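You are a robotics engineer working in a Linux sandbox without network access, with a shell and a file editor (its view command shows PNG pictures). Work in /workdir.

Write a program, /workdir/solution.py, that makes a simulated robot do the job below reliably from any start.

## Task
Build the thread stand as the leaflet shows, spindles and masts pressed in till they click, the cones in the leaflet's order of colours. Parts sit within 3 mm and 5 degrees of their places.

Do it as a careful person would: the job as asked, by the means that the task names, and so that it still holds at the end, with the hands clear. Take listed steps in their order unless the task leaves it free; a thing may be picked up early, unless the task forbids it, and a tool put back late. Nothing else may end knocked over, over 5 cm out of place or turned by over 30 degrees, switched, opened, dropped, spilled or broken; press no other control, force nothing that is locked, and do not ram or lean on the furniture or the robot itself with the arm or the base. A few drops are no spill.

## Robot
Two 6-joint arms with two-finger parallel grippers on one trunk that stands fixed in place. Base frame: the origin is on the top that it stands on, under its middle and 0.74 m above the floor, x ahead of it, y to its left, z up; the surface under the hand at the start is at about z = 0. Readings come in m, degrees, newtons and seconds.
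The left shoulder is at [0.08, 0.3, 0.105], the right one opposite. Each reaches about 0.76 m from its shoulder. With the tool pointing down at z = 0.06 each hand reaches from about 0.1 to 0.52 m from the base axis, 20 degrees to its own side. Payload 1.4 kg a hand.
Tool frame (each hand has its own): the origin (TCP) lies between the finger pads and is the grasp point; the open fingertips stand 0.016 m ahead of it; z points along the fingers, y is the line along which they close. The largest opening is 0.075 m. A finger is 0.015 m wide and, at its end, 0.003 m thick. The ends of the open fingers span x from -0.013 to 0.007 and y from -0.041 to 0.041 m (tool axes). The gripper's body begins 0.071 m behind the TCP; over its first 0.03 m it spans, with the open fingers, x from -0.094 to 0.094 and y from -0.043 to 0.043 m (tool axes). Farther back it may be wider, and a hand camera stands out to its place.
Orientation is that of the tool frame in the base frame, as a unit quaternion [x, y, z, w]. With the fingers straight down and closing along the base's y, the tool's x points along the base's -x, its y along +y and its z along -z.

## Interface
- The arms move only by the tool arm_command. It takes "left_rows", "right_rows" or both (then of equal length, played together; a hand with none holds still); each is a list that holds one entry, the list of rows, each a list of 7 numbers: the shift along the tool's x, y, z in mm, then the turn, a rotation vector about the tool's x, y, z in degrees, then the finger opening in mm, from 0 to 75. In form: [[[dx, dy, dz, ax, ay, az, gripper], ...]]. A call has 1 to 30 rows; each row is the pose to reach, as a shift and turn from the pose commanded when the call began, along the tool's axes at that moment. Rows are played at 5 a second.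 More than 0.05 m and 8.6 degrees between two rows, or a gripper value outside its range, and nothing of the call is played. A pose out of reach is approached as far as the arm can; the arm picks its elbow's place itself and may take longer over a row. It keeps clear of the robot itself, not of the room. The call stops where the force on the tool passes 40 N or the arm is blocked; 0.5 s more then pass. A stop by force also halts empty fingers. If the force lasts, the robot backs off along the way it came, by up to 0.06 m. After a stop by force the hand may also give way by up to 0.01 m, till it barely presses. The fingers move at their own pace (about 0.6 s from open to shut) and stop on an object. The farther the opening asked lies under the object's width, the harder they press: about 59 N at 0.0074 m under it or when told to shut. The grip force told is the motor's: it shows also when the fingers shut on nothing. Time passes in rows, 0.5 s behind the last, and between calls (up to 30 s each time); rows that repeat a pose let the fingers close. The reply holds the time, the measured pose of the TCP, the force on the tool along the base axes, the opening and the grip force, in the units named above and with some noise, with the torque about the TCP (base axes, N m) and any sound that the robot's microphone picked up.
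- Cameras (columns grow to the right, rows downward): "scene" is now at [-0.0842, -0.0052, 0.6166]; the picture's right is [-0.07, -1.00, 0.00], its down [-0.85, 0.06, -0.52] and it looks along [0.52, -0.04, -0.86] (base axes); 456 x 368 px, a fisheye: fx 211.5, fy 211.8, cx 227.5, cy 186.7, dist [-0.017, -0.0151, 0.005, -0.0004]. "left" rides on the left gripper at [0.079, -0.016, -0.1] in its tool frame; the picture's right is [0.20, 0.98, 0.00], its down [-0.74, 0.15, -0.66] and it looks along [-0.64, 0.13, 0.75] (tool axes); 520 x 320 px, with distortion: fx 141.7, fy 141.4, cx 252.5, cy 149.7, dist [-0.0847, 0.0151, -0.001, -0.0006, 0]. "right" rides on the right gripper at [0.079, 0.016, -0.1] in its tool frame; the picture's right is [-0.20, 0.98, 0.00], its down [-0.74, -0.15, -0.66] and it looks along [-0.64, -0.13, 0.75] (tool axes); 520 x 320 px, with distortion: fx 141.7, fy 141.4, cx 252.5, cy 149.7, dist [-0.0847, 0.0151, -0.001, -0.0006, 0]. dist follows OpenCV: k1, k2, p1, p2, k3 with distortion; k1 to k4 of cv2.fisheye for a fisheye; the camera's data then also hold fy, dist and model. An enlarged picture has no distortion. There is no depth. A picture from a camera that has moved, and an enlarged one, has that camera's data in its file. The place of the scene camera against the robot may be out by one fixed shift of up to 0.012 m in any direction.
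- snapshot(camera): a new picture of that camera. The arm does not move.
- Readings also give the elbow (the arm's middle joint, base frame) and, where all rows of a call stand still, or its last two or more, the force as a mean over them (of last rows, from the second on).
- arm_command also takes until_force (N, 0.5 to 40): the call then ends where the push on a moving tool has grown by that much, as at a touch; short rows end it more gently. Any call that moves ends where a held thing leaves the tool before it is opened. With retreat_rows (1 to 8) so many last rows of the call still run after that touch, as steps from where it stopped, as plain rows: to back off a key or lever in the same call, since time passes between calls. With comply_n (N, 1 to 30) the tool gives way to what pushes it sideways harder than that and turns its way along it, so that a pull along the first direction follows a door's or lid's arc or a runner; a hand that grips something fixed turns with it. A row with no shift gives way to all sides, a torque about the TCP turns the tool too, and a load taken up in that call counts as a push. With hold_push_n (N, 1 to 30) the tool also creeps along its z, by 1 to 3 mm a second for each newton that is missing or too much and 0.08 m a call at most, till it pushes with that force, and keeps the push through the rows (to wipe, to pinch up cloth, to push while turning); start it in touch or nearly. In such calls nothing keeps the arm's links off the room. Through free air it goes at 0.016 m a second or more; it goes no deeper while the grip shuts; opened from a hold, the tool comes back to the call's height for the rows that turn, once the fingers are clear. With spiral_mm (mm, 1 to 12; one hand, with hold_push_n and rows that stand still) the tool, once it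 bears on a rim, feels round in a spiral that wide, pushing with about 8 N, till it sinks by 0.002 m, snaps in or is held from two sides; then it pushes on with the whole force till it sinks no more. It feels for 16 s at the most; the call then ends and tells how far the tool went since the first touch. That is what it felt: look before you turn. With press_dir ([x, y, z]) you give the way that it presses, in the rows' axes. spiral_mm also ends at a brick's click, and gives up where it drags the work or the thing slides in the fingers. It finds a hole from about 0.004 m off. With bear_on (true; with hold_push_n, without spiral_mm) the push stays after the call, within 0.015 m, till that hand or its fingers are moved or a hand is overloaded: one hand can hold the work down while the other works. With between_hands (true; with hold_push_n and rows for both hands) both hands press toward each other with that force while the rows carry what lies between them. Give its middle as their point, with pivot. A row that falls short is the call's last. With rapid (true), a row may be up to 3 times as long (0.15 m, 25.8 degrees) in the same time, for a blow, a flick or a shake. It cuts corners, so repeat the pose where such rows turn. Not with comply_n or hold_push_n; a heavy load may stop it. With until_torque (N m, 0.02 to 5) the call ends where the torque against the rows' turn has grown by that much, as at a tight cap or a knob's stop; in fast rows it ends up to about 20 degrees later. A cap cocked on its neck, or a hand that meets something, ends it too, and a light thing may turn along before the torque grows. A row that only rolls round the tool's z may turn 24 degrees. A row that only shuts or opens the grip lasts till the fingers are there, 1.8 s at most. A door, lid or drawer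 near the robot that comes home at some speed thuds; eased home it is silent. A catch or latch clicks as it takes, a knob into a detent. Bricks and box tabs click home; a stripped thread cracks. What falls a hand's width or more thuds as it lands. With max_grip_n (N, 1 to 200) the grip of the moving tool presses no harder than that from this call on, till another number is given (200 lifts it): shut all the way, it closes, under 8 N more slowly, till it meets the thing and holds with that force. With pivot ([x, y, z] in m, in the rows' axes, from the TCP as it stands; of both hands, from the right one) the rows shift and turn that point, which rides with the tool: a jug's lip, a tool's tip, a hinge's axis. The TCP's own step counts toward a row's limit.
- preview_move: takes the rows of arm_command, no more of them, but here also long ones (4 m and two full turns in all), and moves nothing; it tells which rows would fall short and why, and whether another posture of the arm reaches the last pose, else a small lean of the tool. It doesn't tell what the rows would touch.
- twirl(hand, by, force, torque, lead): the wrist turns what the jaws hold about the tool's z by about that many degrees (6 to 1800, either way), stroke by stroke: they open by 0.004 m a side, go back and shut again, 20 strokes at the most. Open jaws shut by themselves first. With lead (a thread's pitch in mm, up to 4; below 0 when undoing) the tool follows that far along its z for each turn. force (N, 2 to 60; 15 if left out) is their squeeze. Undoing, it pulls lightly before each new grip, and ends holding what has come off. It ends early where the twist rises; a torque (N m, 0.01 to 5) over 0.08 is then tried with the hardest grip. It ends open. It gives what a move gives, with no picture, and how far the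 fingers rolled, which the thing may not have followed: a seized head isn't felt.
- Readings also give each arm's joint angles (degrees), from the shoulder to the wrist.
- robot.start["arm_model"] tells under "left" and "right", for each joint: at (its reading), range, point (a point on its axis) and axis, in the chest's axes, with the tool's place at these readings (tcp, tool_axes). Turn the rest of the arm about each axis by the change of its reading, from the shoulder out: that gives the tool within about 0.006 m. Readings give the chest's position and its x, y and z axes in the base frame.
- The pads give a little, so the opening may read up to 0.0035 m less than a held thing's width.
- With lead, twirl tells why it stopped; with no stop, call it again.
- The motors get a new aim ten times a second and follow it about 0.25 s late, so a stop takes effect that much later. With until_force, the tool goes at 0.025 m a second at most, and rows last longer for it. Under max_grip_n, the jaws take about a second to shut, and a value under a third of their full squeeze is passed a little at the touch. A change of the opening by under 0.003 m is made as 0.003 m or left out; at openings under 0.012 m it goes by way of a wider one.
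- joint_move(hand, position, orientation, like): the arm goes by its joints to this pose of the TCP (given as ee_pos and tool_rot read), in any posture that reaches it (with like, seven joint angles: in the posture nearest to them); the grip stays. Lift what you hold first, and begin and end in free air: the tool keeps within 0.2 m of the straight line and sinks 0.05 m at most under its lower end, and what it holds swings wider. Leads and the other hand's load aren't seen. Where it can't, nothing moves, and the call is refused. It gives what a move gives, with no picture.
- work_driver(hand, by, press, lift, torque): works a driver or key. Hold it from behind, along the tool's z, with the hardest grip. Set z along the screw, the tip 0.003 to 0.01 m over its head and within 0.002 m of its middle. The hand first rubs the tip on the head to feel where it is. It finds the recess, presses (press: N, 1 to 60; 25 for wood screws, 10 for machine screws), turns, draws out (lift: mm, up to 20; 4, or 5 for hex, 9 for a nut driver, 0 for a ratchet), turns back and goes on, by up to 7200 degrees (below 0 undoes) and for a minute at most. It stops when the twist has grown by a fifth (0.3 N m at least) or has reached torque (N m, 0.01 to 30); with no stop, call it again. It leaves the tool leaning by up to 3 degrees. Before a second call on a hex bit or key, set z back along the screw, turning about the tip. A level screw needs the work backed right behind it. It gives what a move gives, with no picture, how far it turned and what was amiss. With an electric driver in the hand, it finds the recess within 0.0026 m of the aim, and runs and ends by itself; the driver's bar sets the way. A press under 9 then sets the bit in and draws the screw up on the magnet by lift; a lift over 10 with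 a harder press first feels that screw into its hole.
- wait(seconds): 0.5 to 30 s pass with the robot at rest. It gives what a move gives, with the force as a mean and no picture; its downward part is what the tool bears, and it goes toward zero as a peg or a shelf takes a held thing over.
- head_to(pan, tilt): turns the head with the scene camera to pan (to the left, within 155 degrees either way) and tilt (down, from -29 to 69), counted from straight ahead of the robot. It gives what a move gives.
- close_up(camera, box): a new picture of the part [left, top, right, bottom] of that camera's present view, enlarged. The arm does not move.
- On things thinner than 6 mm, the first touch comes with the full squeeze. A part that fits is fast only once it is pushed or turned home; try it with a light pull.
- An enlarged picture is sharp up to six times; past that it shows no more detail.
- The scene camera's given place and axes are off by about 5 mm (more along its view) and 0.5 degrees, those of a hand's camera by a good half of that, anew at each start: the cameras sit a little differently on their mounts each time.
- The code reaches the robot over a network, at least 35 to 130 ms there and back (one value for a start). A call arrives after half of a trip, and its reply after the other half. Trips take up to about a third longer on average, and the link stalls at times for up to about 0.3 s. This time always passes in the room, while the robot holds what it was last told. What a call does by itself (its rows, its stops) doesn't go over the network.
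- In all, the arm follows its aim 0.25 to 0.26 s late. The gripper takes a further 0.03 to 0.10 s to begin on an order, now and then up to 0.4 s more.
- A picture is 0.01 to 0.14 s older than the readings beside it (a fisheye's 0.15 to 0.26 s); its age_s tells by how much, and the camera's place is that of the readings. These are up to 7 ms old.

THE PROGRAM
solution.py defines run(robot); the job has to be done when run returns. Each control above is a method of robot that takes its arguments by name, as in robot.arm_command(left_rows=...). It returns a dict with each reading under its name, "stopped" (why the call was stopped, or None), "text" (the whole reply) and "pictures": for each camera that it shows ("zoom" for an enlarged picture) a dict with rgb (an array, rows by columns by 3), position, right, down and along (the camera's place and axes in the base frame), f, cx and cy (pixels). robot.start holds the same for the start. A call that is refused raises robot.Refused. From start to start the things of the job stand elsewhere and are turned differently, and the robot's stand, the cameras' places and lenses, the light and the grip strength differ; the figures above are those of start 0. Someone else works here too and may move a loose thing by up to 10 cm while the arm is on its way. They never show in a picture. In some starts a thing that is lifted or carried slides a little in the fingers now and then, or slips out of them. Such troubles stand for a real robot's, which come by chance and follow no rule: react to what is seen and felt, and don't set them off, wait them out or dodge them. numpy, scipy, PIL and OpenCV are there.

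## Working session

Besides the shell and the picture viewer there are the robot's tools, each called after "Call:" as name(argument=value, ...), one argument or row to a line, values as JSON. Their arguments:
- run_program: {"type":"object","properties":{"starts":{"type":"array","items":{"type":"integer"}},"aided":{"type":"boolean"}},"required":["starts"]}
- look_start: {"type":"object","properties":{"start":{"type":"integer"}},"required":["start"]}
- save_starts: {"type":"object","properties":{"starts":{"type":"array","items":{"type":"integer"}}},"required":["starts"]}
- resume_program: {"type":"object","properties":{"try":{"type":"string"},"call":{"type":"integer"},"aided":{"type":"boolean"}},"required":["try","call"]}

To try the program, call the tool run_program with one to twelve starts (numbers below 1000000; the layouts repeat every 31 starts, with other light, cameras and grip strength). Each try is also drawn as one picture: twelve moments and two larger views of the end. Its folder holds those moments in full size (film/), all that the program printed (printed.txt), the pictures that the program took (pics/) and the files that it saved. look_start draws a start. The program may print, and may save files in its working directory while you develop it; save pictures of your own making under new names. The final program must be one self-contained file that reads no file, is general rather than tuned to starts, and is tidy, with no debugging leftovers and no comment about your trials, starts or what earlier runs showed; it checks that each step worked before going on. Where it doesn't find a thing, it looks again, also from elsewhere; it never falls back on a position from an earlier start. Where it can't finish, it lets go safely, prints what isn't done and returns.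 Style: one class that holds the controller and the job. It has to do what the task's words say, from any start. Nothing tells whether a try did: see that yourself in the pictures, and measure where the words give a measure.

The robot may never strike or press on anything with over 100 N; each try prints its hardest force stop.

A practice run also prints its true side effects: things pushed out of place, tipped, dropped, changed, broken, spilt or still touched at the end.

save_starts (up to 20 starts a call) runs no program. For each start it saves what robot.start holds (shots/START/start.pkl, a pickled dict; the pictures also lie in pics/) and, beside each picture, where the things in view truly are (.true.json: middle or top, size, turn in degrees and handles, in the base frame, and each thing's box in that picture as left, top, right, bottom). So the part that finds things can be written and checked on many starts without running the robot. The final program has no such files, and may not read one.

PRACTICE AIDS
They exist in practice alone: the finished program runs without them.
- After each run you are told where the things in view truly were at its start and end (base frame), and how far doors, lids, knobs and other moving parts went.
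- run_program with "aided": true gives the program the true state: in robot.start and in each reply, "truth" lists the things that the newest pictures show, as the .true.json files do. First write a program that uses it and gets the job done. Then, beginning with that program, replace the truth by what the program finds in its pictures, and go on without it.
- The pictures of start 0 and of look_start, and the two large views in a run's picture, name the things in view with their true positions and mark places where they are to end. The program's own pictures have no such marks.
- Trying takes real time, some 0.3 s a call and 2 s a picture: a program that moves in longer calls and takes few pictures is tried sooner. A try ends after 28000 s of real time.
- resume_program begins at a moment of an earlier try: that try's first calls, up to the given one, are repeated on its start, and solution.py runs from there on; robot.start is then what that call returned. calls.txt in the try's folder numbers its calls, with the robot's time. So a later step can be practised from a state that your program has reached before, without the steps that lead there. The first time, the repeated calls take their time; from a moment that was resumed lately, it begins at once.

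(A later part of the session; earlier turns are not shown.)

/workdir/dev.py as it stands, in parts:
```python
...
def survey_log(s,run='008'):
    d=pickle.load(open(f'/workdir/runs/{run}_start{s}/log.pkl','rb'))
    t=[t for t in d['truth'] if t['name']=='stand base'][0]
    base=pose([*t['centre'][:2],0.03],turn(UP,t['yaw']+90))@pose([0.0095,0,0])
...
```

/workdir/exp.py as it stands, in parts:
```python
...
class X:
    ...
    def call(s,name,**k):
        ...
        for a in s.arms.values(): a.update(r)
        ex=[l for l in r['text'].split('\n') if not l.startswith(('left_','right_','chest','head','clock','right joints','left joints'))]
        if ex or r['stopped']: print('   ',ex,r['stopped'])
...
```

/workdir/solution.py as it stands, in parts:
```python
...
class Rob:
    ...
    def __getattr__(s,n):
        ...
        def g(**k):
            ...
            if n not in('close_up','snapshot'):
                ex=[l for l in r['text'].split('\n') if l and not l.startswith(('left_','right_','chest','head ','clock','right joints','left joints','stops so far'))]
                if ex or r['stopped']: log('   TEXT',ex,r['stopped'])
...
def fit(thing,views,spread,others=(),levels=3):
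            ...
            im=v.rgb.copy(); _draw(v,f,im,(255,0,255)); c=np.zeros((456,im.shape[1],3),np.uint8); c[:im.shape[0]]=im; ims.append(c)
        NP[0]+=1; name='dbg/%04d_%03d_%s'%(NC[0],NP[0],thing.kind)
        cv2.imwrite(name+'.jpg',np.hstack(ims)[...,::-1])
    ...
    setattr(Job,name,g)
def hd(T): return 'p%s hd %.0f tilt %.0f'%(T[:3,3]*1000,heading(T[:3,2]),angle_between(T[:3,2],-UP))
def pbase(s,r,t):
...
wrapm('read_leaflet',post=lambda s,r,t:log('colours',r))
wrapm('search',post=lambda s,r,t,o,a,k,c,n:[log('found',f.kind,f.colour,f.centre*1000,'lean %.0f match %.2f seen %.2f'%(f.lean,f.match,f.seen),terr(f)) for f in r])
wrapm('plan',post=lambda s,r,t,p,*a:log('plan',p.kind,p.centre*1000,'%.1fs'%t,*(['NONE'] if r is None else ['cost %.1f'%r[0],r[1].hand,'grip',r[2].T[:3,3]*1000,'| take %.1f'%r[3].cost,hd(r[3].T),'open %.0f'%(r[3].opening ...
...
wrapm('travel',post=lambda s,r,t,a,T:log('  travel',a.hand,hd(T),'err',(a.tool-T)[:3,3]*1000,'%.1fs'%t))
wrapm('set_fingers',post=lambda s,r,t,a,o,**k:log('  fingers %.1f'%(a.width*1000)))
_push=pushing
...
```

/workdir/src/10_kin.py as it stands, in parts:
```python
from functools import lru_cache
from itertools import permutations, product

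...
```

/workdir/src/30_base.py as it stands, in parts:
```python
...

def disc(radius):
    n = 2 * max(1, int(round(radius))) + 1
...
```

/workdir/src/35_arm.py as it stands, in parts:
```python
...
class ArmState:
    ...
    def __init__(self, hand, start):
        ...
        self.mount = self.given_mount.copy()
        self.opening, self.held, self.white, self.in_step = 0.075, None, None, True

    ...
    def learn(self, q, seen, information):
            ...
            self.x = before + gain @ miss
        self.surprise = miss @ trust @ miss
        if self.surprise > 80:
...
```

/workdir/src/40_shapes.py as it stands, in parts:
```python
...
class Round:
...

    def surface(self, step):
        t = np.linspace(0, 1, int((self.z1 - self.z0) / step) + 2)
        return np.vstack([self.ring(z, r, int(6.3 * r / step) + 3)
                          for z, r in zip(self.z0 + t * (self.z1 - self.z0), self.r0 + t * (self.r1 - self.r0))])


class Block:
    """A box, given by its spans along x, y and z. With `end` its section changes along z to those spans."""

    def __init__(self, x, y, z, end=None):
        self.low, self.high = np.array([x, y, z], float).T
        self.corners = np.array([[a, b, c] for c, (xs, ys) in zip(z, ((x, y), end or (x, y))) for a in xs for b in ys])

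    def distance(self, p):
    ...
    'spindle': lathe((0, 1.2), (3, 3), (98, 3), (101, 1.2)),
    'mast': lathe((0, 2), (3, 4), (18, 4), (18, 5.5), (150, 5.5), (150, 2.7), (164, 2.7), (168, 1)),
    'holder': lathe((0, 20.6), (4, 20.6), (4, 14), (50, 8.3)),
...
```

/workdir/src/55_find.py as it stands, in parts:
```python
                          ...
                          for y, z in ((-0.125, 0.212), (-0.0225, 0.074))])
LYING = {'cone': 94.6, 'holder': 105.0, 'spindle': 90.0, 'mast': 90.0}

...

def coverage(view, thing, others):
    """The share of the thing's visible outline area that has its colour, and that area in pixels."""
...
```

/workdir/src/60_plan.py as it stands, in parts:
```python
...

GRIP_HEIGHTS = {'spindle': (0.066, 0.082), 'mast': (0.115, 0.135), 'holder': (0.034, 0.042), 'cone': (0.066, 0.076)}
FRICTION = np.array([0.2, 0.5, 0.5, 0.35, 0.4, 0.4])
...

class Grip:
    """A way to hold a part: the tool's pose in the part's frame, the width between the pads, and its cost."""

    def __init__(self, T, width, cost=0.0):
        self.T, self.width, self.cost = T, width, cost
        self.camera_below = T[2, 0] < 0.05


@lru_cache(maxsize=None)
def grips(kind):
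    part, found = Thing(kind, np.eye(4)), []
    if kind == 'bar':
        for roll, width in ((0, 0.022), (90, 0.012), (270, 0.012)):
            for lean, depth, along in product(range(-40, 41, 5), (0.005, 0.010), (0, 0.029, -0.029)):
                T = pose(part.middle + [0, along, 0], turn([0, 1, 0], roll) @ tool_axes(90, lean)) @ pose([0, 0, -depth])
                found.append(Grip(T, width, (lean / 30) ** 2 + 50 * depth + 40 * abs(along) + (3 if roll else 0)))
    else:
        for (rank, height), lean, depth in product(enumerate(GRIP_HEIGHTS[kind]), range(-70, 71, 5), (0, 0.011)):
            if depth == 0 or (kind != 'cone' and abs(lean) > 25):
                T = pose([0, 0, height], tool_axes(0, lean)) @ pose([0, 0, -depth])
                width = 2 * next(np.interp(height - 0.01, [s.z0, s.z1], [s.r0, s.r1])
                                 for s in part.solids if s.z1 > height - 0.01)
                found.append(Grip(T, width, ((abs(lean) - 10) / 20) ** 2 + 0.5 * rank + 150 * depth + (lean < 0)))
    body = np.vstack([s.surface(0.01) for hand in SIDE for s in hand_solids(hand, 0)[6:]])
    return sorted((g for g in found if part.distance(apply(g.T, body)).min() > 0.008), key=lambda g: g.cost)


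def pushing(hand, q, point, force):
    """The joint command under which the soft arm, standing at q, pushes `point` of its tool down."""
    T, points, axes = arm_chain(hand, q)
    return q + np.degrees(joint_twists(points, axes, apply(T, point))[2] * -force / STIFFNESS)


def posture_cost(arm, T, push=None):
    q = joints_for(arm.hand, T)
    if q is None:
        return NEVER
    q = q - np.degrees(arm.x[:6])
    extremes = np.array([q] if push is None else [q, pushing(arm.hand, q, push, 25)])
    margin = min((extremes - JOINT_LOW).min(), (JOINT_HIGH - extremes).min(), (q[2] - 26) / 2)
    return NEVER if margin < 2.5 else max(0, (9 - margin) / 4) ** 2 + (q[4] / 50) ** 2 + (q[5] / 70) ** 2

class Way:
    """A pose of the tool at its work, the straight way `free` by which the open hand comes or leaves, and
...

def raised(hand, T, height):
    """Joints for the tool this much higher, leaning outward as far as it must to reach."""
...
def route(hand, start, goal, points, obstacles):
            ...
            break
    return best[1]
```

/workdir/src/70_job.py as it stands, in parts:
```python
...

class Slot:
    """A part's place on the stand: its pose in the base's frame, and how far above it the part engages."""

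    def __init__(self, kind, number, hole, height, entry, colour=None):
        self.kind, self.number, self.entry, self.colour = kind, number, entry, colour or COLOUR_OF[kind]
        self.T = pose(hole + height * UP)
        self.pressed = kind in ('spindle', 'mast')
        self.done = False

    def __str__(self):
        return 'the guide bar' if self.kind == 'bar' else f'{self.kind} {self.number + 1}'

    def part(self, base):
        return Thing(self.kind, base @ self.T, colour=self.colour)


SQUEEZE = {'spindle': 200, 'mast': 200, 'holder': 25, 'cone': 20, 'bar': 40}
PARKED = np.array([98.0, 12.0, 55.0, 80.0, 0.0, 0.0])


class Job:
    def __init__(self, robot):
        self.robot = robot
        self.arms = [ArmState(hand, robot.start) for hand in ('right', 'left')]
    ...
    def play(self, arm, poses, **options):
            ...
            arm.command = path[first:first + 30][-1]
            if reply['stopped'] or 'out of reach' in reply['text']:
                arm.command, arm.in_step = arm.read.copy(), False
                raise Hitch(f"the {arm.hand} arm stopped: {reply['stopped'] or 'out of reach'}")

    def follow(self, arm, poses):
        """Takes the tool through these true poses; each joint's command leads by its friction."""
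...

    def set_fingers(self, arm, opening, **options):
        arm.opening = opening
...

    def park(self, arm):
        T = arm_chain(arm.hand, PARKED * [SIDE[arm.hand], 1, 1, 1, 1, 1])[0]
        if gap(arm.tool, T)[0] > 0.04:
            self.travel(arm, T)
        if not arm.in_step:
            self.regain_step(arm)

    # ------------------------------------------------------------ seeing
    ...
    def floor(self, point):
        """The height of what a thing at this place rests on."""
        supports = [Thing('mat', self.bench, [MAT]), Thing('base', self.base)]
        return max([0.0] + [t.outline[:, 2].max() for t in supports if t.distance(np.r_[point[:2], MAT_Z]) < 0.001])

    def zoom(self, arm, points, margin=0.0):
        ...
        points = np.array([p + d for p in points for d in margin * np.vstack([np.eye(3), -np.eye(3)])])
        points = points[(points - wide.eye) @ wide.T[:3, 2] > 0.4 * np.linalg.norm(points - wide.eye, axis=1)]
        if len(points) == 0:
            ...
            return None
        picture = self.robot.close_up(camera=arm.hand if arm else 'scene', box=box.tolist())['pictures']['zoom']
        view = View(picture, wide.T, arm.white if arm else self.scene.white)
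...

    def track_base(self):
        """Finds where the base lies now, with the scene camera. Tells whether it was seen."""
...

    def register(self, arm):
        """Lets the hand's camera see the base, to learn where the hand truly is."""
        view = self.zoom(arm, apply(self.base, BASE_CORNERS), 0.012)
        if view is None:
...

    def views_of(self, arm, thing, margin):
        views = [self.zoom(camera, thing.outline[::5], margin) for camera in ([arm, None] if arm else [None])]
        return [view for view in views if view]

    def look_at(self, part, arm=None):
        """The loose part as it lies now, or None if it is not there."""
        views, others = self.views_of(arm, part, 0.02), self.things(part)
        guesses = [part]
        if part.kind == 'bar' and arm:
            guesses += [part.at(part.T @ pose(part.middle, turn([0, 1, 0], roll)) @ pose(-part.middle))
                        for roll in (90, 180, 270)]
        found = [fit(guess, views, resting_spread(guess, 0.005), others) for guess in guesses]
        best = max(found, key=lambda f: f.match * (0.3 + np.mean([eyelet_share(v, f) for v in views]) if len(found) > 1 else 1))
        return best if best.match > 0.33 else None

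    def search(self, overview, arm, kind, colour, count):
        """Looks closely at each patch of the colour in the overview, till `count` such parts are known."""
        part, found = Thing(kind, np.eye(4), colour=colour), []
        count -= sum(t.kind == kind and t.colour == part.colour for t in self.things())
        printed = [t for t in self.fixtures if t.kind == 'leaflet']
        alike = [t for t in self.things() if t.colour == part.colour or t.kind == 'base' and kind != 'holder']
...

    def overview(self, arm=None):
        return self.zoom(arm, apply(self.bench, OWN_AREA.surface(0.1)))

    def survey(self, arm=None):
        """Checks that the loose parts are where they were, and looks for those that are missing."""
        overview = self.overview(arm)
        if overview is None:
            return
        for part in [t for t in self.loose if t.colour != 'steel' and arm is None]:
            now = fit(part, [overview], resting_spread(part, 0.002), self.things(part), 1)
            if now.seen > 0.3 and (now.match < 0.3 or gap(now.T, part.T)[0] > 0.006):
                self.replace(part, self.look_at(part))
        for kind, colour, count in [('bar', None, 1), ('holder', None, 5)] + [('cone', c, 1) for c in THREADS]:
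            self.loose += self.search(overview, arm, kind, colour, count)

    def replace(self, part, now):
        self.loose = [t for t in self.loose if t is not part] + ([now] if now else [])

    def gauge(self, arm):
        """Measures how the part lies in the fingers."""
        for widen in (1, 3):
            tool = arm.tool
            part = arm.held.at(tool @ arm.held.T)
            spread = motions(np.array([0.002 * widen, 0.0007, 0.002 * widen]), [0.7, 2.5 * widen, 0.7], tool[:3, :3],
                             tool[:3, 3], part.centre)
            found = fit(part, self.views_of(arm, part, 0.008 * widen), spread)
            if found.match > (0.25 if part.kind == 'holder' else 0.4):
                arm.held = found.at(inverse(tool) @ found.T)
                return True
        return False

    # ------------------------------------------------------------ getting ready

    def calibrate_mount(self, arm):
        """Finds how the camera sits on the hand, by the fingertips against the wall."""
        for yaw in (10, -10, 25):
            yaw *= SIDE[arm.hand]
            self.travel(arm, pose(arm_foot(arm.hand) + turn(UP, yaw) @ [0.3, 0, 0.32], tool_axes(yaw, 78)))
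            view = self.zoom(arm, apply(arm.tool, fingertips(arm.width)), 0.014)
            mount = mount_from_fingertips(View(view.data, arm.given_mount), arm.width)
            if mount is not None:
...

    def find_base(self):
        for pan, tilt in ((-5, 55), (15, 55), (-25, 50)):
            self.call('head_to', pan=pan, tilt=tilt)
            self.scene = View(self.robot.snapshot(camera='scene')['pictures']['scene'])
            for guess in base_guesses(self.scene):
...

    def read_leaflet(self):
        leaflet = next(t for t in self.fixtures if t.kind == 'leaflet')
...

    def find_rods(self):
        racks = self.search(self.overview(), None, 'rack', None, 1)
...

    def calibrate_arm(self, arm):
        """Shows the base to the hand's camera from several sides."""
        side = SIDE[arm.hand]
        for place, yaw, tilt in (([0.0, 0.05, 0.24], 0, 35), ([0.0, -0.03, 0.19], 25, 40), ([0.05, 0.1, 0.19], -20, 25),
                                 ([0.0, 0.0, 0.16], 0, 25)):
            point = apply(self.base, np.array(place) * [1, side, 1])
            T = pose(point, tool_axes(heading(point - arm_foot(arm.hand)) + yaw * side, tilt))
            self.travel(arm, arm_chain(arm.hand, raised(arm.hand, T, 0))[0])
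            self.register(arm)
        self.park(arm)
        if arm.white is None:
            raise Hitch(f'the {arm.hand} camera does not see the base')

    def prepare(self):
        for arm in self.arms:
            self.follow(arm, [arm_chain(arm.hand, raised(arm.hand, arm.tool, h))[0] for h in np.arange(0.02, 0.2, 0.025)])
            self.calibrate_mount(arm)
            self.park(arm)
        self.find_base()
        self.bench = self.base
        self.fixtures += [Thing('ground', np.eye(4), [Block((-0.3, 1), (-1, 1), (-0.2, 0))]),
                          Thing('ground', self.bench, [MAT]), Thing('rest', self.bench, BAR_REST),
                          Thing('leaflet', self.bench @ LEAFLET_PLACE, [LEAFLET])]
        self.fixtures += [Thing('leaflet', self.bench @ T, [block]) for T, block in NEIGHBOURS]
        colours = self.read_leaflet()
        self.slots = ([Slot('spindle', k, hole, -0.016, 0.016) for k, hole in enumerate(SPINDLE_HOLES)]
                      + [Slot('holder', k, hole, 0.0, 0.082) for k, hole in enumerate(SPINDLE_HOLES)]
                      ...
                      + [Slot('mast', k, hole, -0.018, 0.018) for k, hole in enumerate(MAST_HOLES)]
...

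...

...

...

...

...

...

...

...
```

View /workdir/view/a.jpg

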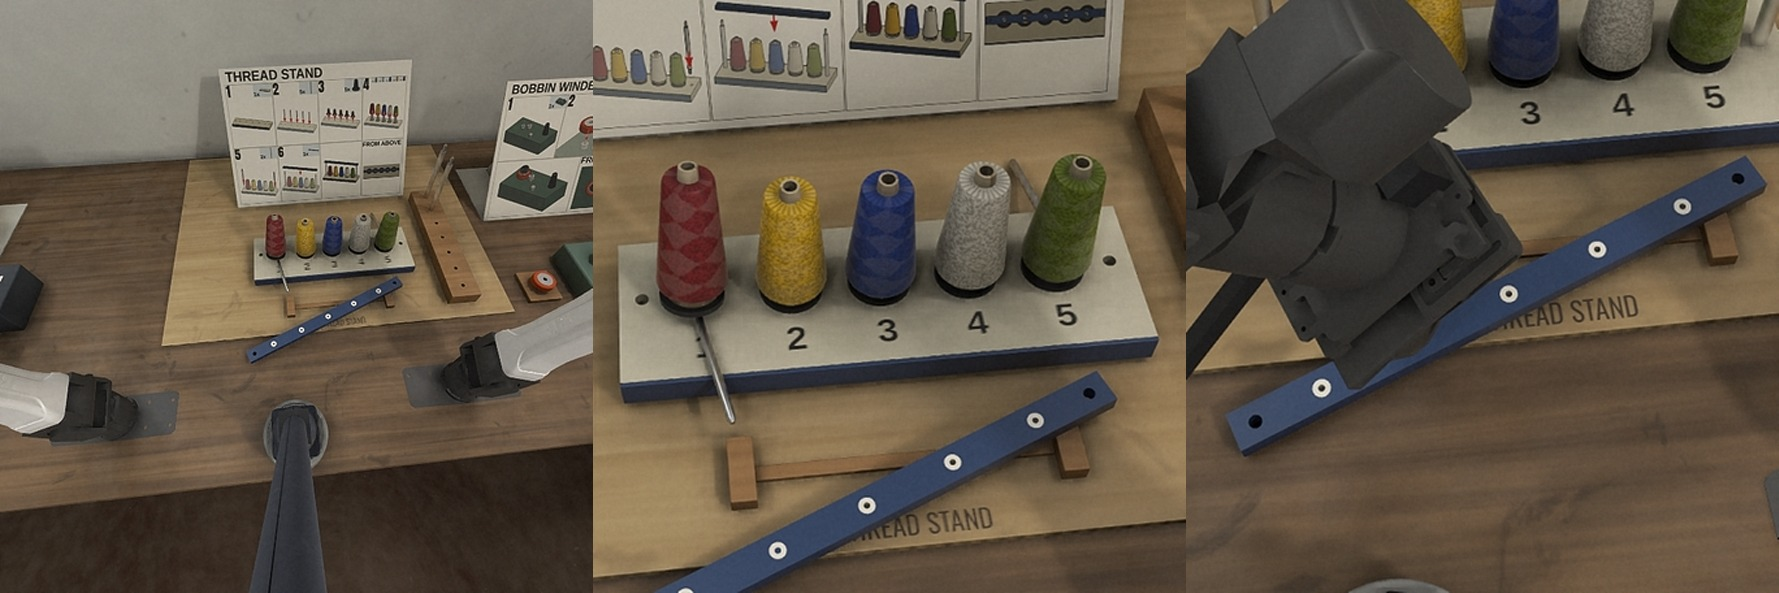

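```bash
cd /workdir && cp -r src src_v1 && python3 - <<'E'
p='src/10_kin.py'; s=open(p).read()
s=s.replace("from functools import lru_cache\n","from collections import namedtuple\nfrom functools import lru_cache, partial\n")
open(p,'w').write(s)

p='src/40_shapes.py'; s=open(p).read()
s=s.replace('''    def surface(self, step):
        return np.vstack([s.surface(step) for s in self.solids])


SHAPES''','''    def surface(self, step):
        return np.vstack([s.surface(step) for s in self.solids])

    def points(self, step=0.02):
        """Points all over it, in the room."""
        return apply(self.T, self.surface(step))

    def turned(self, axis, degrees):
        """The thing turned about its middle, round an axis of its own."""
        return self.at(self.T @ pose(self.middle, turn(axis, degrees)) @ pose(-self.middle))


SHAPES''')
s=s.replace("'mast': lathe((0, 2), (3, 4), (18, 4), (18, 5.5), (150, 5.5)","'mast': lathe((0, 2), (3, 4), (16, 4), (16, 5.5), (150, 5.5)")
open(p,'w').write(s)

p='src/35_arm.py'; s=open(p).read()
s=s.replace("self.opening, self.held, self.white, self.in_step = 0.075, None, None, True","self.opening = self.loose_opening = 0.075\n        self.held, self.white, self.in_step, self.shunned = None, None, True, []")
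open(p,'w').write(s)

p='src/60_plan.py'; s=open(p).read()
a=s.index('class Grip:'); b=s.index('def pushing(')
s=s[:a]+'''class Grip:
    """A way to hold a part: the tool's pose in the part's frame, the width between the pads, and its cost."""

    def __init__(self, T, width, cost=0.0):
        self.T, self.width, self.cost = T, width, cost
        self.camera_below = T[2, 0] < 0.05

    def eased(self):
        """A holder rights itself, so a hand that leans far may let it go on the edge of its flange."""
        toward = unit(self.T[:3, 2] * [1, 1, 0])
        tip = np.clip(angle_between(self.T[:3, 2], -UP) - 35, 0, 30)
        return Grip(pose(0.02 * toward, turn(cross(UP, toward), tip)) @ pose(-0.02 * toward) @ self.T, self.width)


def grip_depths(kind, lean):
    """How far ahead of the TCP the part's axis may pass. A lying rod is pinched by the fingers' very corners."""
    if abs(lean) > 45 and COLOUR_OF.get(kind) == 'steel':
        ahead = np.sign(lean) * tool_axes(0, lean)[0]
        return [0.016 + (max(-0.010 * ahead[0], 0.005 * ahead[0]) - 0.0028) / ahead[2]]
    return [0, 0.011] if abs(lean) > (45 if kind == 'cone' else 25) else [0]


@lru_cache(maxsize=None)
def grips(kind):
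    part, found = Thing(kind, np.eye(4)), []
    if kind == 'bar':
        for roll, width in ((0, 0.022), (90, 0.012), (270, 0.012)):
            for lean, depth, along in product(range(-40, 41, 5), (0.005, 0.010), (0, 0.029, -0.029)):
                T = pose(part.middle + [0, along, 0], turn([0, 1, 0], roll) @ tool_axes(90, lean)) @ pose([0, 0, -depth])
                found.append(Grip(T, width, (lean / 30) ** 2 + 50 * depth + 40 * abs(along) + (3 if roll else 0)))
    else:
        leans = [*range(-100, -60, 10), *range(-60, 70, 5), *range(70, 111, 10)]
        for (rank, height), lean in product(enumerate(GRIP_HEIGHTS[kind]), leans):
            for depth in grip_depths(kind, lean) if rank < 2 or abs(lean) > 45 else ():
                T = pose([0, 0, height], tool_axes(0, lean)) @ pose([0, 0, -depth])
                width = 2 * next(np.interp(height - 0.01, [s.z0, s.z1], [s.r0, s.r1])
                                 for s in part.solids if s.z1 > height - 0.01)
                awkward = min(((abs(lean) - 10) / 20) ** 2, 1 + abs(lean) / 50)
                found.append(Grip(T, width, awkward + 0.5 * rank + 60 * depth + (lean < 0)))
    body = np.vstack([s.surface(0.01) for hand in SIDE for s in hand_solids(hand, 0)[6:]])
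    return sorted((g for g in found if part.distance(apply(g.T, body)).min() > 0.008), key=lambda g: g.cost)


'''+s[b:]
s=s.replace("GRIP_HEIGHTS = {'spindle': (0.066, 0.082), 'mast': (0.115, 0.135), 'holder': (0.034, 0.042), 'cone': (0.066, 0.076)}",
"GRIP_HEIGHTS = {'spindle': (0.066, 0.082, 0.05), 'mast': (0.115, 0.135, 0.08), 'holder': (0.034, 0.042),\n                'cone': (0.066, 0.076, 0.05)}")
a=s.index('class Way:'); b=s.index('def raised(')
s=s[:a]+'''# A pose T of the tool at its work, with the straight way `free` by which the open hand comes or leaves, the
# straight way `carry` by which it brings or lifts the part, and the slot that it serves.
Way = namedtuple('Way', 'cost T free carry opening slot')
Plan = namedtuple('Plan', 'cost arm part grip take put onward')


def sight_cost(arm, T, foot, eye):
    """Aiming needs the part's foot in plain view of the scene camera, and the hand's camera to look across."""
    P = apply(T, hand_points(arm.hand, 20)) - foot
    aside = np.linalg.norm(np.cross(P, unit(eye - foot)), axis=1).min()
    across = abs(wrap(heading(foot - eye) - heading(foot - (T @ arm.mount)[:3, 3]), 180))
    return 3 * np.clip((0.025 - aside) / 0.02, 0, 1) + 1.5 * np.clip((65 - across) / 40, 0, 1)


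def best_way(arm, part, grip, carry, obstacles, bound=NEVER, eye=None, press=False):
    """The cheapest way to have the part, where it is, in this grip. `eye` is to see the part's foot."""
    options, foot = [], inverse(grip.T)[:3, 3]
    spins = np.arange(0, 360, 180 if part.kind == 'bar' else 10)
    if part.kind != 'bar' and part.lean > 45:
        spins = heading(-part.T[2, :3]) - heading(grip.T[:3, 2]) + np.array([0, -8, 8])
    for spin in spins:
        T = part.T @ pose([0, 0, 0], turn(UP, spin)) @ grip.T
        if T[2, 2] > 0.2:
            continue
        cost = posture_cost(arm, T, foot if press else None)
        cost = max(cost, posture_cost(arm, shifted(T, carry))) if cost < bound else cost
        if cost >= bound:
            continue
        more = 3 * sum(distance < 0.025 and angle < 15 for distance, angle in (gap(T, S) for S in arm.shunned))
        more += (T[2, 1] / 0.2) ** 2 if part.kind != 'bar' and part.lean > 45 else 0
        more += 0 if eye is None else sight_cost(arm, T, part.T[:3, 3], eye - 0.7 * carry)
        for extra, free in ((0, -0.075 * T[:3, 2]), (0.2, 0.07 * UP)):
            options.append((max(cost, posture_cost(arm, shifted(T, free))) + more + extra, T, free))
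    best = None
    for cost, T, free in sorted(options, key=lambda option: option[0]):
        if cost >= bound:
            break
        steps = [t * free for t in (0, 0.15, 0.3, 0.5, 0.75, 1)] + [t * carry for t in (0.3, 0.65, 1)]
        joints = [joints_for(arm.hand, shifted(T, step), clamp=True) for step in steps]
        for extra, spare in ((0, 0.024), (0.4, 0.015), (1.5, 0.009)):
            if cost + extra >= bound:
                break
            opening = min(grip.width + spare, 0.075)
            room = room_along(arm.hand, joints, hand_points(arm.hand, round(opening * 1000)), obstacles).min()
            total = cost + extra + max(0, (0.013 - room) / 0.004) ** 2 + max(0, -room / 0.001)
            if total < bound:
                best, bound = Way(total, T, free, carry, opening, None), total
            if room > 0.013 or room < -0.015:
                break
    return best


'''+s[b:]
open(p,'w').write(s)

p='src/70_job.py'; s=open(p).read()
a=s.index('class Slot:'); b=s.index('SQUEEZE =')
s=s[:a]+'''class Slot:
    """A place for a part: its pose in the base's frame, and how far above it the part engages."""

    def __init__(self, name, kind, T, entry=0.0, colour=None):
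        self.name, self.kind, self.T, self.entry, self.colour = name, kind, T, entry, colour or COLOUR_OF[kind]
        self.pressed = self.done = False

    def part(self, base):
        return Thing(self.kind, base @ self.T, colour=self.colour)


def stand_slots(colours):
    """The places on the stand, in the leaflet's order."""
    steps = [('spindle', SPINDLE_HOLES, -0.016, 0.016), ('holder', SPINDLE_HOLES, 0.0, 0.085),
             ('cone', SPINDLE_HOLES, 0.0045, 0.08), ('mast', MAST_HOLES, -0.016, 0.016)]
    slots = [Slot(f'{kind} {k + 1}', kind, pose(hole + height * UP), entry, colours[k] if kind == 'cone' else None)
             for kind, holes, height, entry in steps for k, hole in enumerate(holes)]
    for slot in slots:
        slot.pressed = slot.colour == 'steel'
    return slots + [Slot('the guide bar', 'bar', pose(0.134 * UP), 0.018)]


'''+s[b:]
s=s.replace('''PARKED = np.array([98.0, 12.0, 55.0, 80.0, 0.0, 0.0])
''','''PARKED = np.array([98.0, 12.0, 55.0, 80.0, 0.0, 0.0])
LOOKOUTS = [('right', 0.06, -0.28, 0), ('right', 0.09, -0.15, 70), ('right', -0.12, -0.3, -10), ('right', -0.2, -0.1, 80),
            ('left', 0.09, 0.2, -70), ('left', 0.03, 0.3, 0), ('left', -0.15, 0.4, 30), ('left', -0.2, 0.12, -80)]
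ROUNDS = 60
''')
s=s.replace('''            if reply['stopped'] or 'out of reach' in reply['text']:
                arm.command, arm.in_step = arm.read.copy(), False
''','''            if reply['stopped'] or 'out of reach' in reply['text']:
                arm.command, arm.in_step = arm.read.copy(), False
                if 'left the tool' in reply['text']:
                    arm.held = None
''')
s=s.replace('''    def park(self, arm):
''','''    def rise(self, arm, height):
        start = arm.tool
        self.follow(arm, [arm_chain(arm.hand, raised(arm.hand, start, h))[0] for h in np.arange(0.01, height, 0.02)])
        if not arm.in_step:
            self.regain_step(arm)

    def hover(self, arm, point, yaw, tilt):
        """Goes to a point given in the workplace's frame; the hand leans more where it has to."""
        T = pose(apply(self.bench, point), tool_axes(yaw, tilt))
        self.travel(arm, arm_chain(arm.hand, raised(arm.hand, T, 0))[0])
        self.register(arm)

    def park(self, arm):
''')
s=s.replace('''            self.travel(arm, T)
        if not arm.in_step:
            self.regain_step(arm)
''','''            self.travel(arm, T)
''')
s=s.replace("supports = [Thing('mat', self.bench, [MAT]), Thing('base', self.base)]\n        return max([0.0] + [t.outline[:, 2].max() for t in supports if t.distance(np.r_[point[:2], MAT_Z]) < 0.001])",
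"supports = [Thing('mat', self.bench, [MAT]), Thing('base', self.base)] + ([self.rack] if self.rack else [])\n        return max([0.0] + [t.outline[:, 2].max() for t in supports if t.distance(np.r_[point[:2], MAT_Z]) < 0.001])")
s=s.replace("> 0.4 * np.linalg.norm(points - wide.eye, axis=1)]","> 0.5 * np.linalg.norm(points - wide.eye, axis=1)]")
s=s.replace("view = self.zoom(arm, apply(self.base, BASE_CORNERS), 0.012)","view = self.zoom(arm, apply(self.base, BASE_TOP), 0.012)")
a=s.index('    def track_base(self):'); b=s.index('    def register(')
s=s[:a]+'''    def sight(self, guess, reaches):
        """The base's pose near this guess, as the scene camera sees it, or None."""
        view = self.zoom(None, apply(guess, BASE_CORNERS), 0.015 + reaches[0])
        sighting = view and next(filter(None, (sight_base(view, guess, reach) for reach in reaches)), None)
        if sighting is None or sighting.marks < 3:
            return None

        def misses(x):
            return sighting.misses(self.scene.T, nudged(guess, np.array([x[0], x[1], 0, 0, 0, x[2]])))
        x = least_squares(misses, np.zeros(3), x_scale=0.01, loss='soft_l1', f_scale=0.4).x
        return nudged(guess, np.array([x[0], x[1], 0, 0, 0, x[2]])) if np.median(abs(misses(x))) < 0.5 else None

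    def track_base(self, far=False):
        """Finds where the base lies now; with `far` also where it has been moved a long way."""
        base = self.sight(self.base, (0.006, 0.02))
        if base is None and far:
            base = next(filter(lambda T: T is not None, (self.sight(T, (0.03,)) for T in base_guesses(self.overview()))), None)
        if base is not None:
            self.base = base

'''+s[b:]
a=s.index('    def views_of('); b=s.index('    def search(')
s=s[:a]+'''    def views_of(self, arm, thing, margin):
        views = [self.zoom(camera, thing.points(), margin) for camera in ([arm, None] if arm else [None])]
        return [view for view in views if view]

    def look_at(self, part, arm=None):
        """The loose part as it lies now, or None if it is not there."""
        views, others = self.views_of(arm, part, 0.02), self.things(part)
        found = fit(part, views, resting_spread(part, 0.005), others)
        if arm and (part.lean > 25 or found.match < 0.45):
            free = fit(fit(part, views, motions(0.007, 7), others), views, motions(0.003, 3), others)
            found = max(found, free, key=lambda f: f.match)
        if part.kind == 'bar':
            rolls = [found] + [fit(found.turned([0, 1, 0], roll), views, resting_spread(found, 0.003), others)
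                               for roll in (90, 180, 270)]
            found = max(rolls, key=lambda f: f.match * (0.3 + np.mean([eyelet_share(v, f) for v in views] or [0])))
        if part.kind == 'mast' and part.lean > 45:
            found = max(found, fit(found.turned([1, 0, 0], 180), views, motions(0.002, 1), others), key=lambda f: f.match)
        return found if found.match > LEAST_MATCH[part.kind] else None

'''+s[b:]
a=s.index('    def overview('); b=s.index('    def gauge(')
s=s[:a]+'''    def overview(self, arm=None):
        return self.zoom(arm, apply(self.bench, OWN_AREA.surface(0.05)))

    def missing(self, kind, colour=None):
        """How many such parts are neither on the stand nor known to lie anywhere."""
        return (sum(slot.kind == kind and colour in (None, slot.colour) for slot in self.slots)
                - sum(thing.kind == kind and colour in (None, thing.colour) for thing in self.things()))

    def search_rack(self, overview):
        """Finds the rack, and the rods that stand in it."""
        racks = [self.rack and self.look_at(self.rack)]
        self.rack = None
        self.rack = racks[0] or next(iter(self.search(overview, None, 'rack', None, 1)), None)
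        for kind, socket in RACK_SOCKETS if self.rack else ():
            rod = Thing(kind, self.rack.T @ pose(socket))
            if self.missing(kind) > 0 and all(gap(t.T, rod.T)[0] > 0.01 for t in self.loose):
                self.replace(rod, self.look_at(rod))

    def search_rods(self, arm):
        """Looks for rods that lie about."""
        pass

    def survey(self, arm=None):
        """Checks that the loose parts are where they were, and looks for those that are missing."""
        overview = self.overview(arm)
        if overview is None:
            return
        for part in [t for t in self.loose if t.colour != 'steel' and arm is None]:
            now = fit(part, [overview], resting_spread(part, 0.002), self.things(part), 1)
            if now.seen > 0.3 and (now.match < 0.3 or gap(now.T, part.T)[0] > 0.006):
                self.replace(part, self.look_at(part))
        for kind, colour in [('bar', None), ('holder', None)] + [('cone', colour) for colour in THREADS]:
            self.loose += self.search(overview, arm, kind, colour, self.missing(kind, colour))
        if arm is None and max(map(self.missing, RODS)) > 0:
            self.search_rack(overview)
        self.search_rods(arm)

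    def seek(self, kinds):
        """Looks round with the hands' cameras till no part of these kinds is missing."""
        for hand, x, y, yaw in LOOKOUTS:
            if max(map(self.missing, kinds)) <= 0:
                break
            arm, other = sorted(self.arms, key=lambda a: a.hand != hand)
            self.park(other)
            self.hover(arm, [x, y, 0.21], yaw, 25)
            self.survey(arm)
        for arm in self.arms:
            self.park(arm)

    def replace(self, part, now):
        self.loose = [t for t in self.loose if t is not part] + ([now] if now else [])

    def inspect(self):
        """Looks whether the uppermost parts sit in their places. One that is caught out of it counts as loose."""
        done = [slot for slot in self.slots if slot.done]
        if not done:
            return
        view = self.zoom(None, np.vstack([part.outline for part in self.built()]), 0.015)
        for k, slot in enumerate(done):
            if any(np.allclose(slot.T[:2, 3], later.T[:2, 3]) and later.kind != 'bar' for later in done[k + 1:]):
                continue
            part = slot.part(self.base)
            now = fit(part, [view], motions([0.001, 0.001, 0.003], [2, 2, 0.3]), self.things(), 2)
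            if not seated(now, part):
                now = fit(part, self.views_of(None, part, 0.05), motions([0.002, 0.002, 0.015], [5, 5, 1]), self.things())
                slot.done = seated(now, part) or now.seen < 0.2
                if not slot.done and now.match > 0.45:
                    self.loose.append(now)

'''+s[b:]
s=s.replace('''        count -= sum(t.kind == kind and t.colour == part.colour for t in self.things())
''','')
a=s.index('    def find_rods('); b=s.index('    def tool_for(')
s=s[:a]+'''    def calibrate_arm(self, arm):
        """Shows the base to the hand's camera from several sides."""
        side = SIDE[arm.hand]
        for place, yaw, tilt in (([0.0, 0.05, 0.24], 0, 35), ([0.0, -0.03, 0.19], 25, 40), ([0.05, 0.1, 0.19], -20, 25),
                                 ([0.0, 0.0, 0.16], 0, 25)):
            point = np.array(place) * [1, side, 1]
            self.hover(arm, point, heading(apply(self.bench, point) - arm_foot(arm.hand)) + yaw * side, tilt)
        self.park(arm)
        if arm.white is None:
            raise Hitch(f'the {arm.hand} camera does not see the base')

    def prepare(self):
        for arm in self.arms:
            self.rise(arm, 0.2)
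            self.calibrate_mount(arm)
            self.park(arm)
        self.find_base()
        self.bench = self.base
        self.fixtures += [Thing('ground', np.eye(4), [Block((-0.3, 1), (-1, 1), (-0.2, 0))]),
                          Thing('ground', self.bench, [MAT]), Thing('rest', self.bench, BAR_REST),
                          Thing('leaflet', self.bench @ LEAFLET_PLACE, [LEAFLET])]
        self.fixtures += [Thing('leaflet', self.bench @ T, [block]) for T, block in NEIGHBOURS]
        self.slots = stand_slots(self.read_leaflet())
        self.survey()
        for arm in self.arms:
            self.calibrate_arm(arm)
        self.seek(SQUEEZE)

    # ------------------------------------------------------------ choosing

    def lift_for(self, part):
        """The straight way by which a part comes free of what it stands in or on."""
        foot = apply(inverse(self.base), part.T[:3, 3])
        entries = [slot.entry + slot.T[2, 3] - foot[2] for slot in self.slots
                   if slot.kind == part.kind and np.linalg.norm(foot[:2] - slot.T[:2, 3]) < 0.01 and part.lean < 30]
        along = part.T[:3, 2] if part.kind in RODS and part.lean < 30 else UP
        return max([0.04] + [entry + 0.018 for entry in entries]) * along

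    def way_to(self, slots, but, arm, grip, bound):
        """The cheapest way to bring a part in this grip to one of the slots; each comes with its price."""
        best, obstacles = None, self.obstacles(but)
        for slot, price in slots:
            if slot.entry and not grip.camera_below and slot.kind != 'bar':
                continue
            way = best_way(arm, slot.part(self.base), grip.eased() if slot.kind == 'holder' and not slot.entry
                           and slot.T[2, 2] > 0.9 else grip, (slot.entry + 0.018 if slot.entry else 0.04) * UP,
                           obstacles, bound - price, self.scene.eye if slot.entry else None, slot.pressed)
            if way:
                bound = way.cost + price
                best = way._replace(cost=bound, slot=slot)
        return best

    def plan(self, part, onward, arms, but=None, bound=NEVER):
        """The cheapest plan to take the part and to put it where `onward` finds a way."""
        best, obstacles, lift = None, self.obstacles(but or part), self.lift_for(part)
        for grip, arm in product(grips(part.kind), arms):
            take = grip.cost < bound and best_way(arm, part, grip, lift, obstacles, bound - grip.cost)
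            put = take and onward(arm, grip, bound - grip.cost - take.cost)
            if put:
                bound = grip.cost + take.cost + put.cost
                best = Plan(bound, arm, part, grip, take, put, onward)
        return best

    def spots(self, part, lying):
        """Free, level places within easy reach where the part may be set down."""
        if part.kind in RODS and not lying:
            sockets = [self.rack.T @ pose(socket) for kind, socket in RACK_SOCKETS if self.rack and kind == part.kind]
            return [Slot('the rack', part.kind, inverse(self.base) @ T, 0.018) for T in sockets
                    if all(gap(T, t.T)[0] > 0.01 for t in self.loose)]
        others, spots = [t for t in self.obstacles(part) if t.kind != 'ground'], []
        places = grid(np.arange(-0.28, 0.16, 0.02), np.arange(-0.36, 0.52, 0.02), MAT_Z - BASE_Z).reshape(-1, 3)
        to_edge = abs(Block(*zip(MAT.low[:2], MAT.high[:2]), (-1, 1)).distance(places))
        places = apply(self.bench, places[to_edge > 0.03])
        reach = np.min([abs(np.linalg.norm((places - arm_foot(hand))[:, :2], axis=1) - 0.31) for hand in SIDE], axis=0)
        room = np.min([t.distance(places + 0.01 * UP) for t in others], axis=0)
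        merit = np.minimum(room, 0.09) - 0.3 * np.maximum(reach - 0.04, 0)
        for _ in range(4):
            place = places[np.argmax(merit)]
            merit[np.linalg.norm(places - place, axis=1) < 0.11] = -1
            turns = resting_turns(part.kind, heading(self.bench[:3, 1]))
            for R in turns[1::2] if lying and part.kind != 'bar' else turns[:1] if part.kind != 'bar' else turns:
                height = self.floor(place) - ((part.corners - part.middle) @ R.T)[:, 2].min()
                there = part.at(pose(np.r_[place[:2], height] - R @ part.middle, R))
                if min(t.distance(there.points()).min() for t in others) > 0.015:
                    spots.append(Slot('a free place', part.kind, inverse(self.base) @ there.T, colour=part.colour))
        return spots

    def detour(self, part, onward, bound):
        """A plan that sets the part down where it is better to take: standing if it can, else lying."""
        for lying in (False, True):
            priced = []
            for spot in self.spots(part, lying):
                then = self.plan(spot.part(self.base), onward, self.arms, part, min([bound] + [p + 4 for _, p in priced]))
                priced += [(spot, 3 + then.cost)] if then else []
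            aside = partial(self.way_to, sorted(priced, key=lambda p: p[1]), part)
            plan = self.plan(part, aside, self.arms, bound=bound) if priced else None
            if plan and plan.cost < 25 or lying:
                return plan
            bound = plan.cost if plan else bound
            onward = onward if part.kind in RODS + ('bar',) else aside

    def choose(self, slots):
        """The plan for the next part of this step. What lies on the base is in the way, and goes first."""
        parts = [t for t in self.loose if t.kind == slots[0].kind]
        in_way = [t for t in parts if Thing('base', self.base).distance(t.points()).min() < 0.003 and t.centre[2] > BASE_Z]
        options = []
        for part in sorted(in_way or parts, key=lambda t: (t.lean < 45) == (t.kind == 'cone')):
            free = [slot for slot in slots if slot.colour == part.colour and all(
                t is part or t.distance(slot.part(self.base).points(0.01)).min() > 0.002 for t in self.loose)]
            onward = partial(self.way_to, [(slot, 0.0) for slot in free[:1]], part)
            plan = self.plan(part, onward, self.arms) if free else None
            if plan and plan.cost < 5:
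                return plan
            options.append((plan.cost if plan else NEVER, part, onward, plan))
        for cost, part, onward, plan in sorted(options, key=lambda option: option[0]):
            plan = cost > 9 and self.detour(part, onward, cost) or plan
            if plan:
                return plan
        raise Hitch(f'there is no way to take a {slots[0].kind}')

    # ------------------------------------------------------------ handling

    def approach(self, plan):
        """Brings the open hand near the part and looks at it. Gives the plan for the part as it lies now."""
        arm = plan.arm
        for _ in range(4):
            arm.opening = arm.loose_opening = plan.take.opening
            self.travel(arm, shifted(plan.take.T, plan.take.free))
            self.register(arm)
            before, part = plan.part, self.look_at(plan.part, arm)
            self.replace(before, part)
            if part is None:
                raise Hitch(f'a {before.kind} is not where it was')
            onward = partial(self.way_to, plan.onward.args[0], part)
            if gap(before.T, part.T)[0] < 0.006 and gap(before.T, part.T)[1] < 7:
                take = plan.take._replace(T=part.T @ inverse(before.T) @ plan.take.T)
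                return plan._replace(part=part, take=take, onward=onward)
            plan = self.plan(part, onward, [arm], bound=plan.cost + 6)
            if plan is None:
                raise Hitch(f'a {part.kind} lies otherwise than thought')
        raise Hitch(f'a {part.kind} does not keep still')

    def take(self, plan):
        """Grips the part and lifts it. The fingertips touch the ground beside a lying rod."""
        arm, part, T = plan.arm, plan.part, plan.take.T
        self.glide(arm, shifted(T, 0.75 * plan.take.free))
        if part.kind in RODS and part.lean > 45:
            self.settle(arm, shifted(T, 0.15 * plan.take.free), np.zeros((1, 3)), 0.0015)
            self.glide(arm, shifted(T, -0.004 * UP), 0.004)
        else:
            self.glide(arm, T)
            self.settle(arm, T, np.zeros((1, 3)), 0.0015)
        self.set_fingers(arm, 0.0, max_grip_n=SQUEEZE[part.kind])
        self.replace(part, None)
        if not 0.5 * plan.grip.width < arm.width < plan.grip.width + 0.005:
            arm.shunned.append(T)
            raise Hitch(f'the fingers did not close on the {part.kind}')
        held, grip = inverse(arm.tool) @ part.T, inverse(part.T) @ T
        R = swing(held[:3, :3] @ grip[:3, 1], [0, 1, 0]) @ held[:3, :3]
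        arm.held = part.at(pose(apply(held, grip[:3, 3]) * [1, 0, 1] - R @ grip[:3, 3], R))
        self.glide(arm, shifted(arm.tool, plan.take.carry))

'''+s[b:]
s=s.replace("f'{slot} is not to be seen in the fingers'","f'{slot.name} is not to be seen in the fingers'")
a=s.index('    def press(')
s=s[:a]+'''    def press(self, arm, slot, way):
        """Pushes a rod straight down, harder and harder, till it clicks."""
        seat, self.clicked = self.tool_for(arm, self.base @ slot.T, way.T), False
        for force in range(6, 34, 3):
            height = self.height_over(arm, slot)
            if self.clicked or height < -0.008:
                break
            q = pushing(arm.hand, arm.joints_to(shifted(seat, height * UP)), arm.held.T[:3, 3], force)
            self.play(arm, [arm_chain(arm.hand, np.clip(q, JOINT_LOW + 0.5, JOINT_HIGH - 0.5))[0]] * 2)
        self.play(arm, [blend(arm.command, arm.read, t) for t in (0.4, 0.7, 0.9)])
        return self.clicked

    def insert(self, arm, way):
        """Puts the held part into or onto its place. After a miss it aims anew, and a little to the sides."""
        slot = way.slot
        along = unit((self.base @ slot.T)[:3, 3] * [1, 1, 0] - self.scene.eye * [1, 1, 0])
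        across = cross(UP, along)
        for offset in (0, 0, along, -along, 0, across, -across, 2 * along, -2 * along):
            self.track_base()
            goal = shifted(self.base @ slot.T, 0.001 * offset)
            self.aim(arm, slot, way, goal, slot.entry + 0.004)
            seat, self.clicked = self.tool_for(arm, goal, way.T), False
            self.glide(arm, shifted(seat, (slot.entry - 0.01) * UP), 0.004)
            if self.height_over(arm, slot) < slot.entry - 0.0055:
                if slot.pressed:
                    if self.clicked or self.press(arm, slot, way):
                        return
                else:
                    self.glide(arm, shifted(seat, 0.0005 * UP), 0.007)
                    if self.height_over(arm, slot) < 0.008:
                        return
            self.glide(arm, shifted(seat, (slot.entry + 0.008) * UP), 0.007)
        raise Hitch(f'{slot.name} does not go in')

    def put(self, arm, onward):
        """Brings the held part to where `onward` finds a way, and lets it go there."""
        def find_way():
            return onward(arm, Grip(inverse(arm.held.T), arm.width + 0.0015), NEVER)
        way = find_way()
        if way:
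            self.travel(arm, shifted(way.T, way.carry))
            self.register(arm)
            before = arm.held.T
            if self.gauge(arm) and (gap(before, arm.held.T)[0] > 0.006 or gap(before, arm.held.T)[1] > 6):
                way = find_way()
                if way:
                    self.travel(arm, shifted(way.T, way.carry))
        if way is None:
            raise Hitch(f'the {arm.held.kind} cannot be put down in this grip')
        try:
            if way.slot.entry:
                self.insert(arm, way)
            else:
                self.glide(arm, way.T, 0.006)
        except Hitch:
            arm.shunned.append(way.T)
            raise
        arm.held, way.slot.done = None, True
        self.set_fingers(arm, way.opening)
        self.glide(arm, shifted(arm.tool, way.free))

    def carry_out(self, plan):
        """Takes a part and puts it in its place; if that fails with the part in the hand, it is set down."""
        arm = plan.arm
        try:
            plan = self.approach(plan)
            self.take(plan)
            self.put(arm, plan.onward)
        except Hitch as hitch:
            print(f'trying again: {hitch}')
        for aside in (False, True):
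            try:
                if arm.held:
                    self.rise(arm, 0.04)
                    spots = [(spot, 0.0) for lying in (False, True) for spot in self.spots(arm.held, lying)] if aside else []
                    self.put(arm, partial(self.way_to, spots, None) if aside else plan.onward)
            except Hitch as hitch:
                print(f'trying again: {hitch}')
        self.stand_clear(arm)

    def stand_clear(self, arm):
        """Opens the hand, lifts it off whatever it is at, and takes the arm out of the way."""
        for _ in range(3):
            try:
                if arm.opening < arm.loose_opening and arm.opening < 0.001 or not arm.in_step:
                    if arm.held:
                        part = arm.held.at(arm.tool @ arm.held.T)
                        self.glide(arm, shifted(arm.tool, (self.floor(part.centre) - part.outline[:, 2].min()) * UP))
                    arm.held = None
                    self.set_fingers(arm, arm.loose_opening)
                    self.rise(arm, 0.08)
                return self.park(arm)
            except Hitch as hitch:
                arm.held = None
                print(f'trying again: {hitch}')

    # ------------------------------------------------------------ the whole

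    def build(self):
        stuck = 0
        for _ in range(ROUNDS):
            self.track_base(far=True)
            self.inspect()
            waiting = [slot for slot in self.slots if not slot.done]
            if not waiting or stuck > 2:
                return
            kind = waiting[0].kind
            try:
                self.survey()
                self.seek([kind])
                plan = self.choose([slot for slot in waiting if slot.kind == kind])
            except Hitch as hitch:
                print(f'looking again: {hitch}')
                self.loose, stuck = [t for t in self.loose if t.kind != kind], stuck + 1
                for arm in self.arms:
                    self.stand_clear(arm)
                continue
            self.carry_out(plan)

    def run(self):
        try:
            self.prepare()
            self.build()
        except Hitch as hitch:
            print(f'giving up: {hitch}')
        for arm in self.arms:
            self.stand_clear(arm)
        waiting = [slot.name for slot in self.slots if not slot.done]
        print('not done: ' + ', '.join(waiting or ['the stand']) if waiting or not self.slots else 'the stand is built')


def run(robot):
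    Job(robot).run()
'''
s=s.replace('''    def aim(self, arm, slot, way, height):
        """Holds the part exactly over its place at this height, by sight."""''','''    def aim(self, arm, slot, way, goal, height):
        """Holds the part exactly this high over `goal`, by sight."""''')
s=s.replace("T = shifted(self.tool_for(arm, self.base @ slot.T, way.T), height * UP)","T = shifted(self.tool_for(arm, goal, way.T), height * UP)")
open(p,'w').write(s)

p='src/30_base.py'; s=open(p).read()
s=s.replace('''def disc(radius):''','''BASE_TOP = grid(np.linspace(BASE_FRONT, BASE_BACK, 6), np.linspace(-BASE_HALF, BASE_HALF, 18)).reshape(-1, 3)


def disc(radius):''')
open(p,'w').write(s)
p='src/55_find.py'; s=open(p).read()
s=s.replace('''LYING = {''','''RODS = ('spindle', 'mast')
LEAST_MATCH = {'spindle': 0.48, 'mast': 0.48, 'holder': 0.33, 'cone': 0.33, 'bar': 0.4, 'rack': 0.45}
LYING = {''')
s=s.replace('''def coverage(''','''def seated(found, part):
    """Whether what was found is this part in its place."""
    return (found.match > LEAST_MATCH[part.kind] and np.linalg.norm(found.centre - part.centre) < 0.004
            and angle_between(found.T[:3, 2], part.T[:3, 2]) < 5)


def coverage(''')
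s=s.replace("    return best[1]\n\n\n\n\ndef","    return best[1]\n\n\ndef")
open(p,'w').write(s)
E
cat > debug.py <<'E'


# ======== practice only
import os,time,pickle,traceback
np.set_printoptions(precision=1,suppress=True,linewidth=220)
LOG=open('log.txt','w'); os.makedirs('dbg',exist_ok=True); NC=[0]; NP=[0]; JOB=[None]; CTX=['']; DYN=[]
def log(*a): LOG.write('%4d '%NC[0]+' '.join(' '.join(str(x).split()) if isinstance(x,np.ndarray) else str(x) for x in a)+'\n'); LOG.flush()
_print=print
def print(*a):
    log('PRINT',*a)
    if not str(a[0]).startswith(('trying','looking')): _print(*a)
class Rob:
    def __init__(s,r): s.r=r; s.start=r.start; s.Refused=r.Refused; s.truth=None
    def __getattr__(s,n):
        f=getattr(s.r,n)
        def g(**k):
            NC[0]+=1; r=f(**k)
            if 'truth' in r: s.truth=r['truth']
            if n not in('close_up','snapshot'):
                ex=[l for l in r['text'].split('\n') if l and not l.startswith(('left_','right_','chest','head ','clock','right joints','left joints','stops so far'))]
                if ex or r['stopped']: log('   TEXT',str(ex)[:200],'w',r['left_gripper_width'],r['right_gripper_width'])
            return r
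        return g
def _draw(view,thing,im,col):
    for s in thing.solids:
        p=apply(inverse(view.T)@thing.T,s.corners)
        if p[:,2].min()<0.01: continue
        uv=view.project(apply(thing.T,s.corners))
        cv2.polylines(im,[np.round(cv2.convexHull(uv.astype(np.float32))*16).astype(np.int32)],True,col,1,cv2.LINE_AA,4)
def pack(v): return ({k:x for k,x in v.data.items() if k!='rgb'},cv2.imencode('.jpg',v.rgb,[1,98])[1],v.T,v.white,[(c.T,[s.corners for s in c.solids]) for c in v.cover])
def packt(L): return [(o.kind,o.colour,o.T) for o in L]
_fit=fit
def fit(thing,views,spread,others=(),levels=3):
    f=_fit(thing,views,spread,others,levels)
    if CTX[0]=='inspect' and levels==2: log('   insp',thing.kind,'d',(f.centre-thing.centre)*1000,'lean %.1f match %.2f seen %.2f'%(f.lean,f.match,f.seen))
    if levels==3 and views:
        ims=[]
        for v in views:
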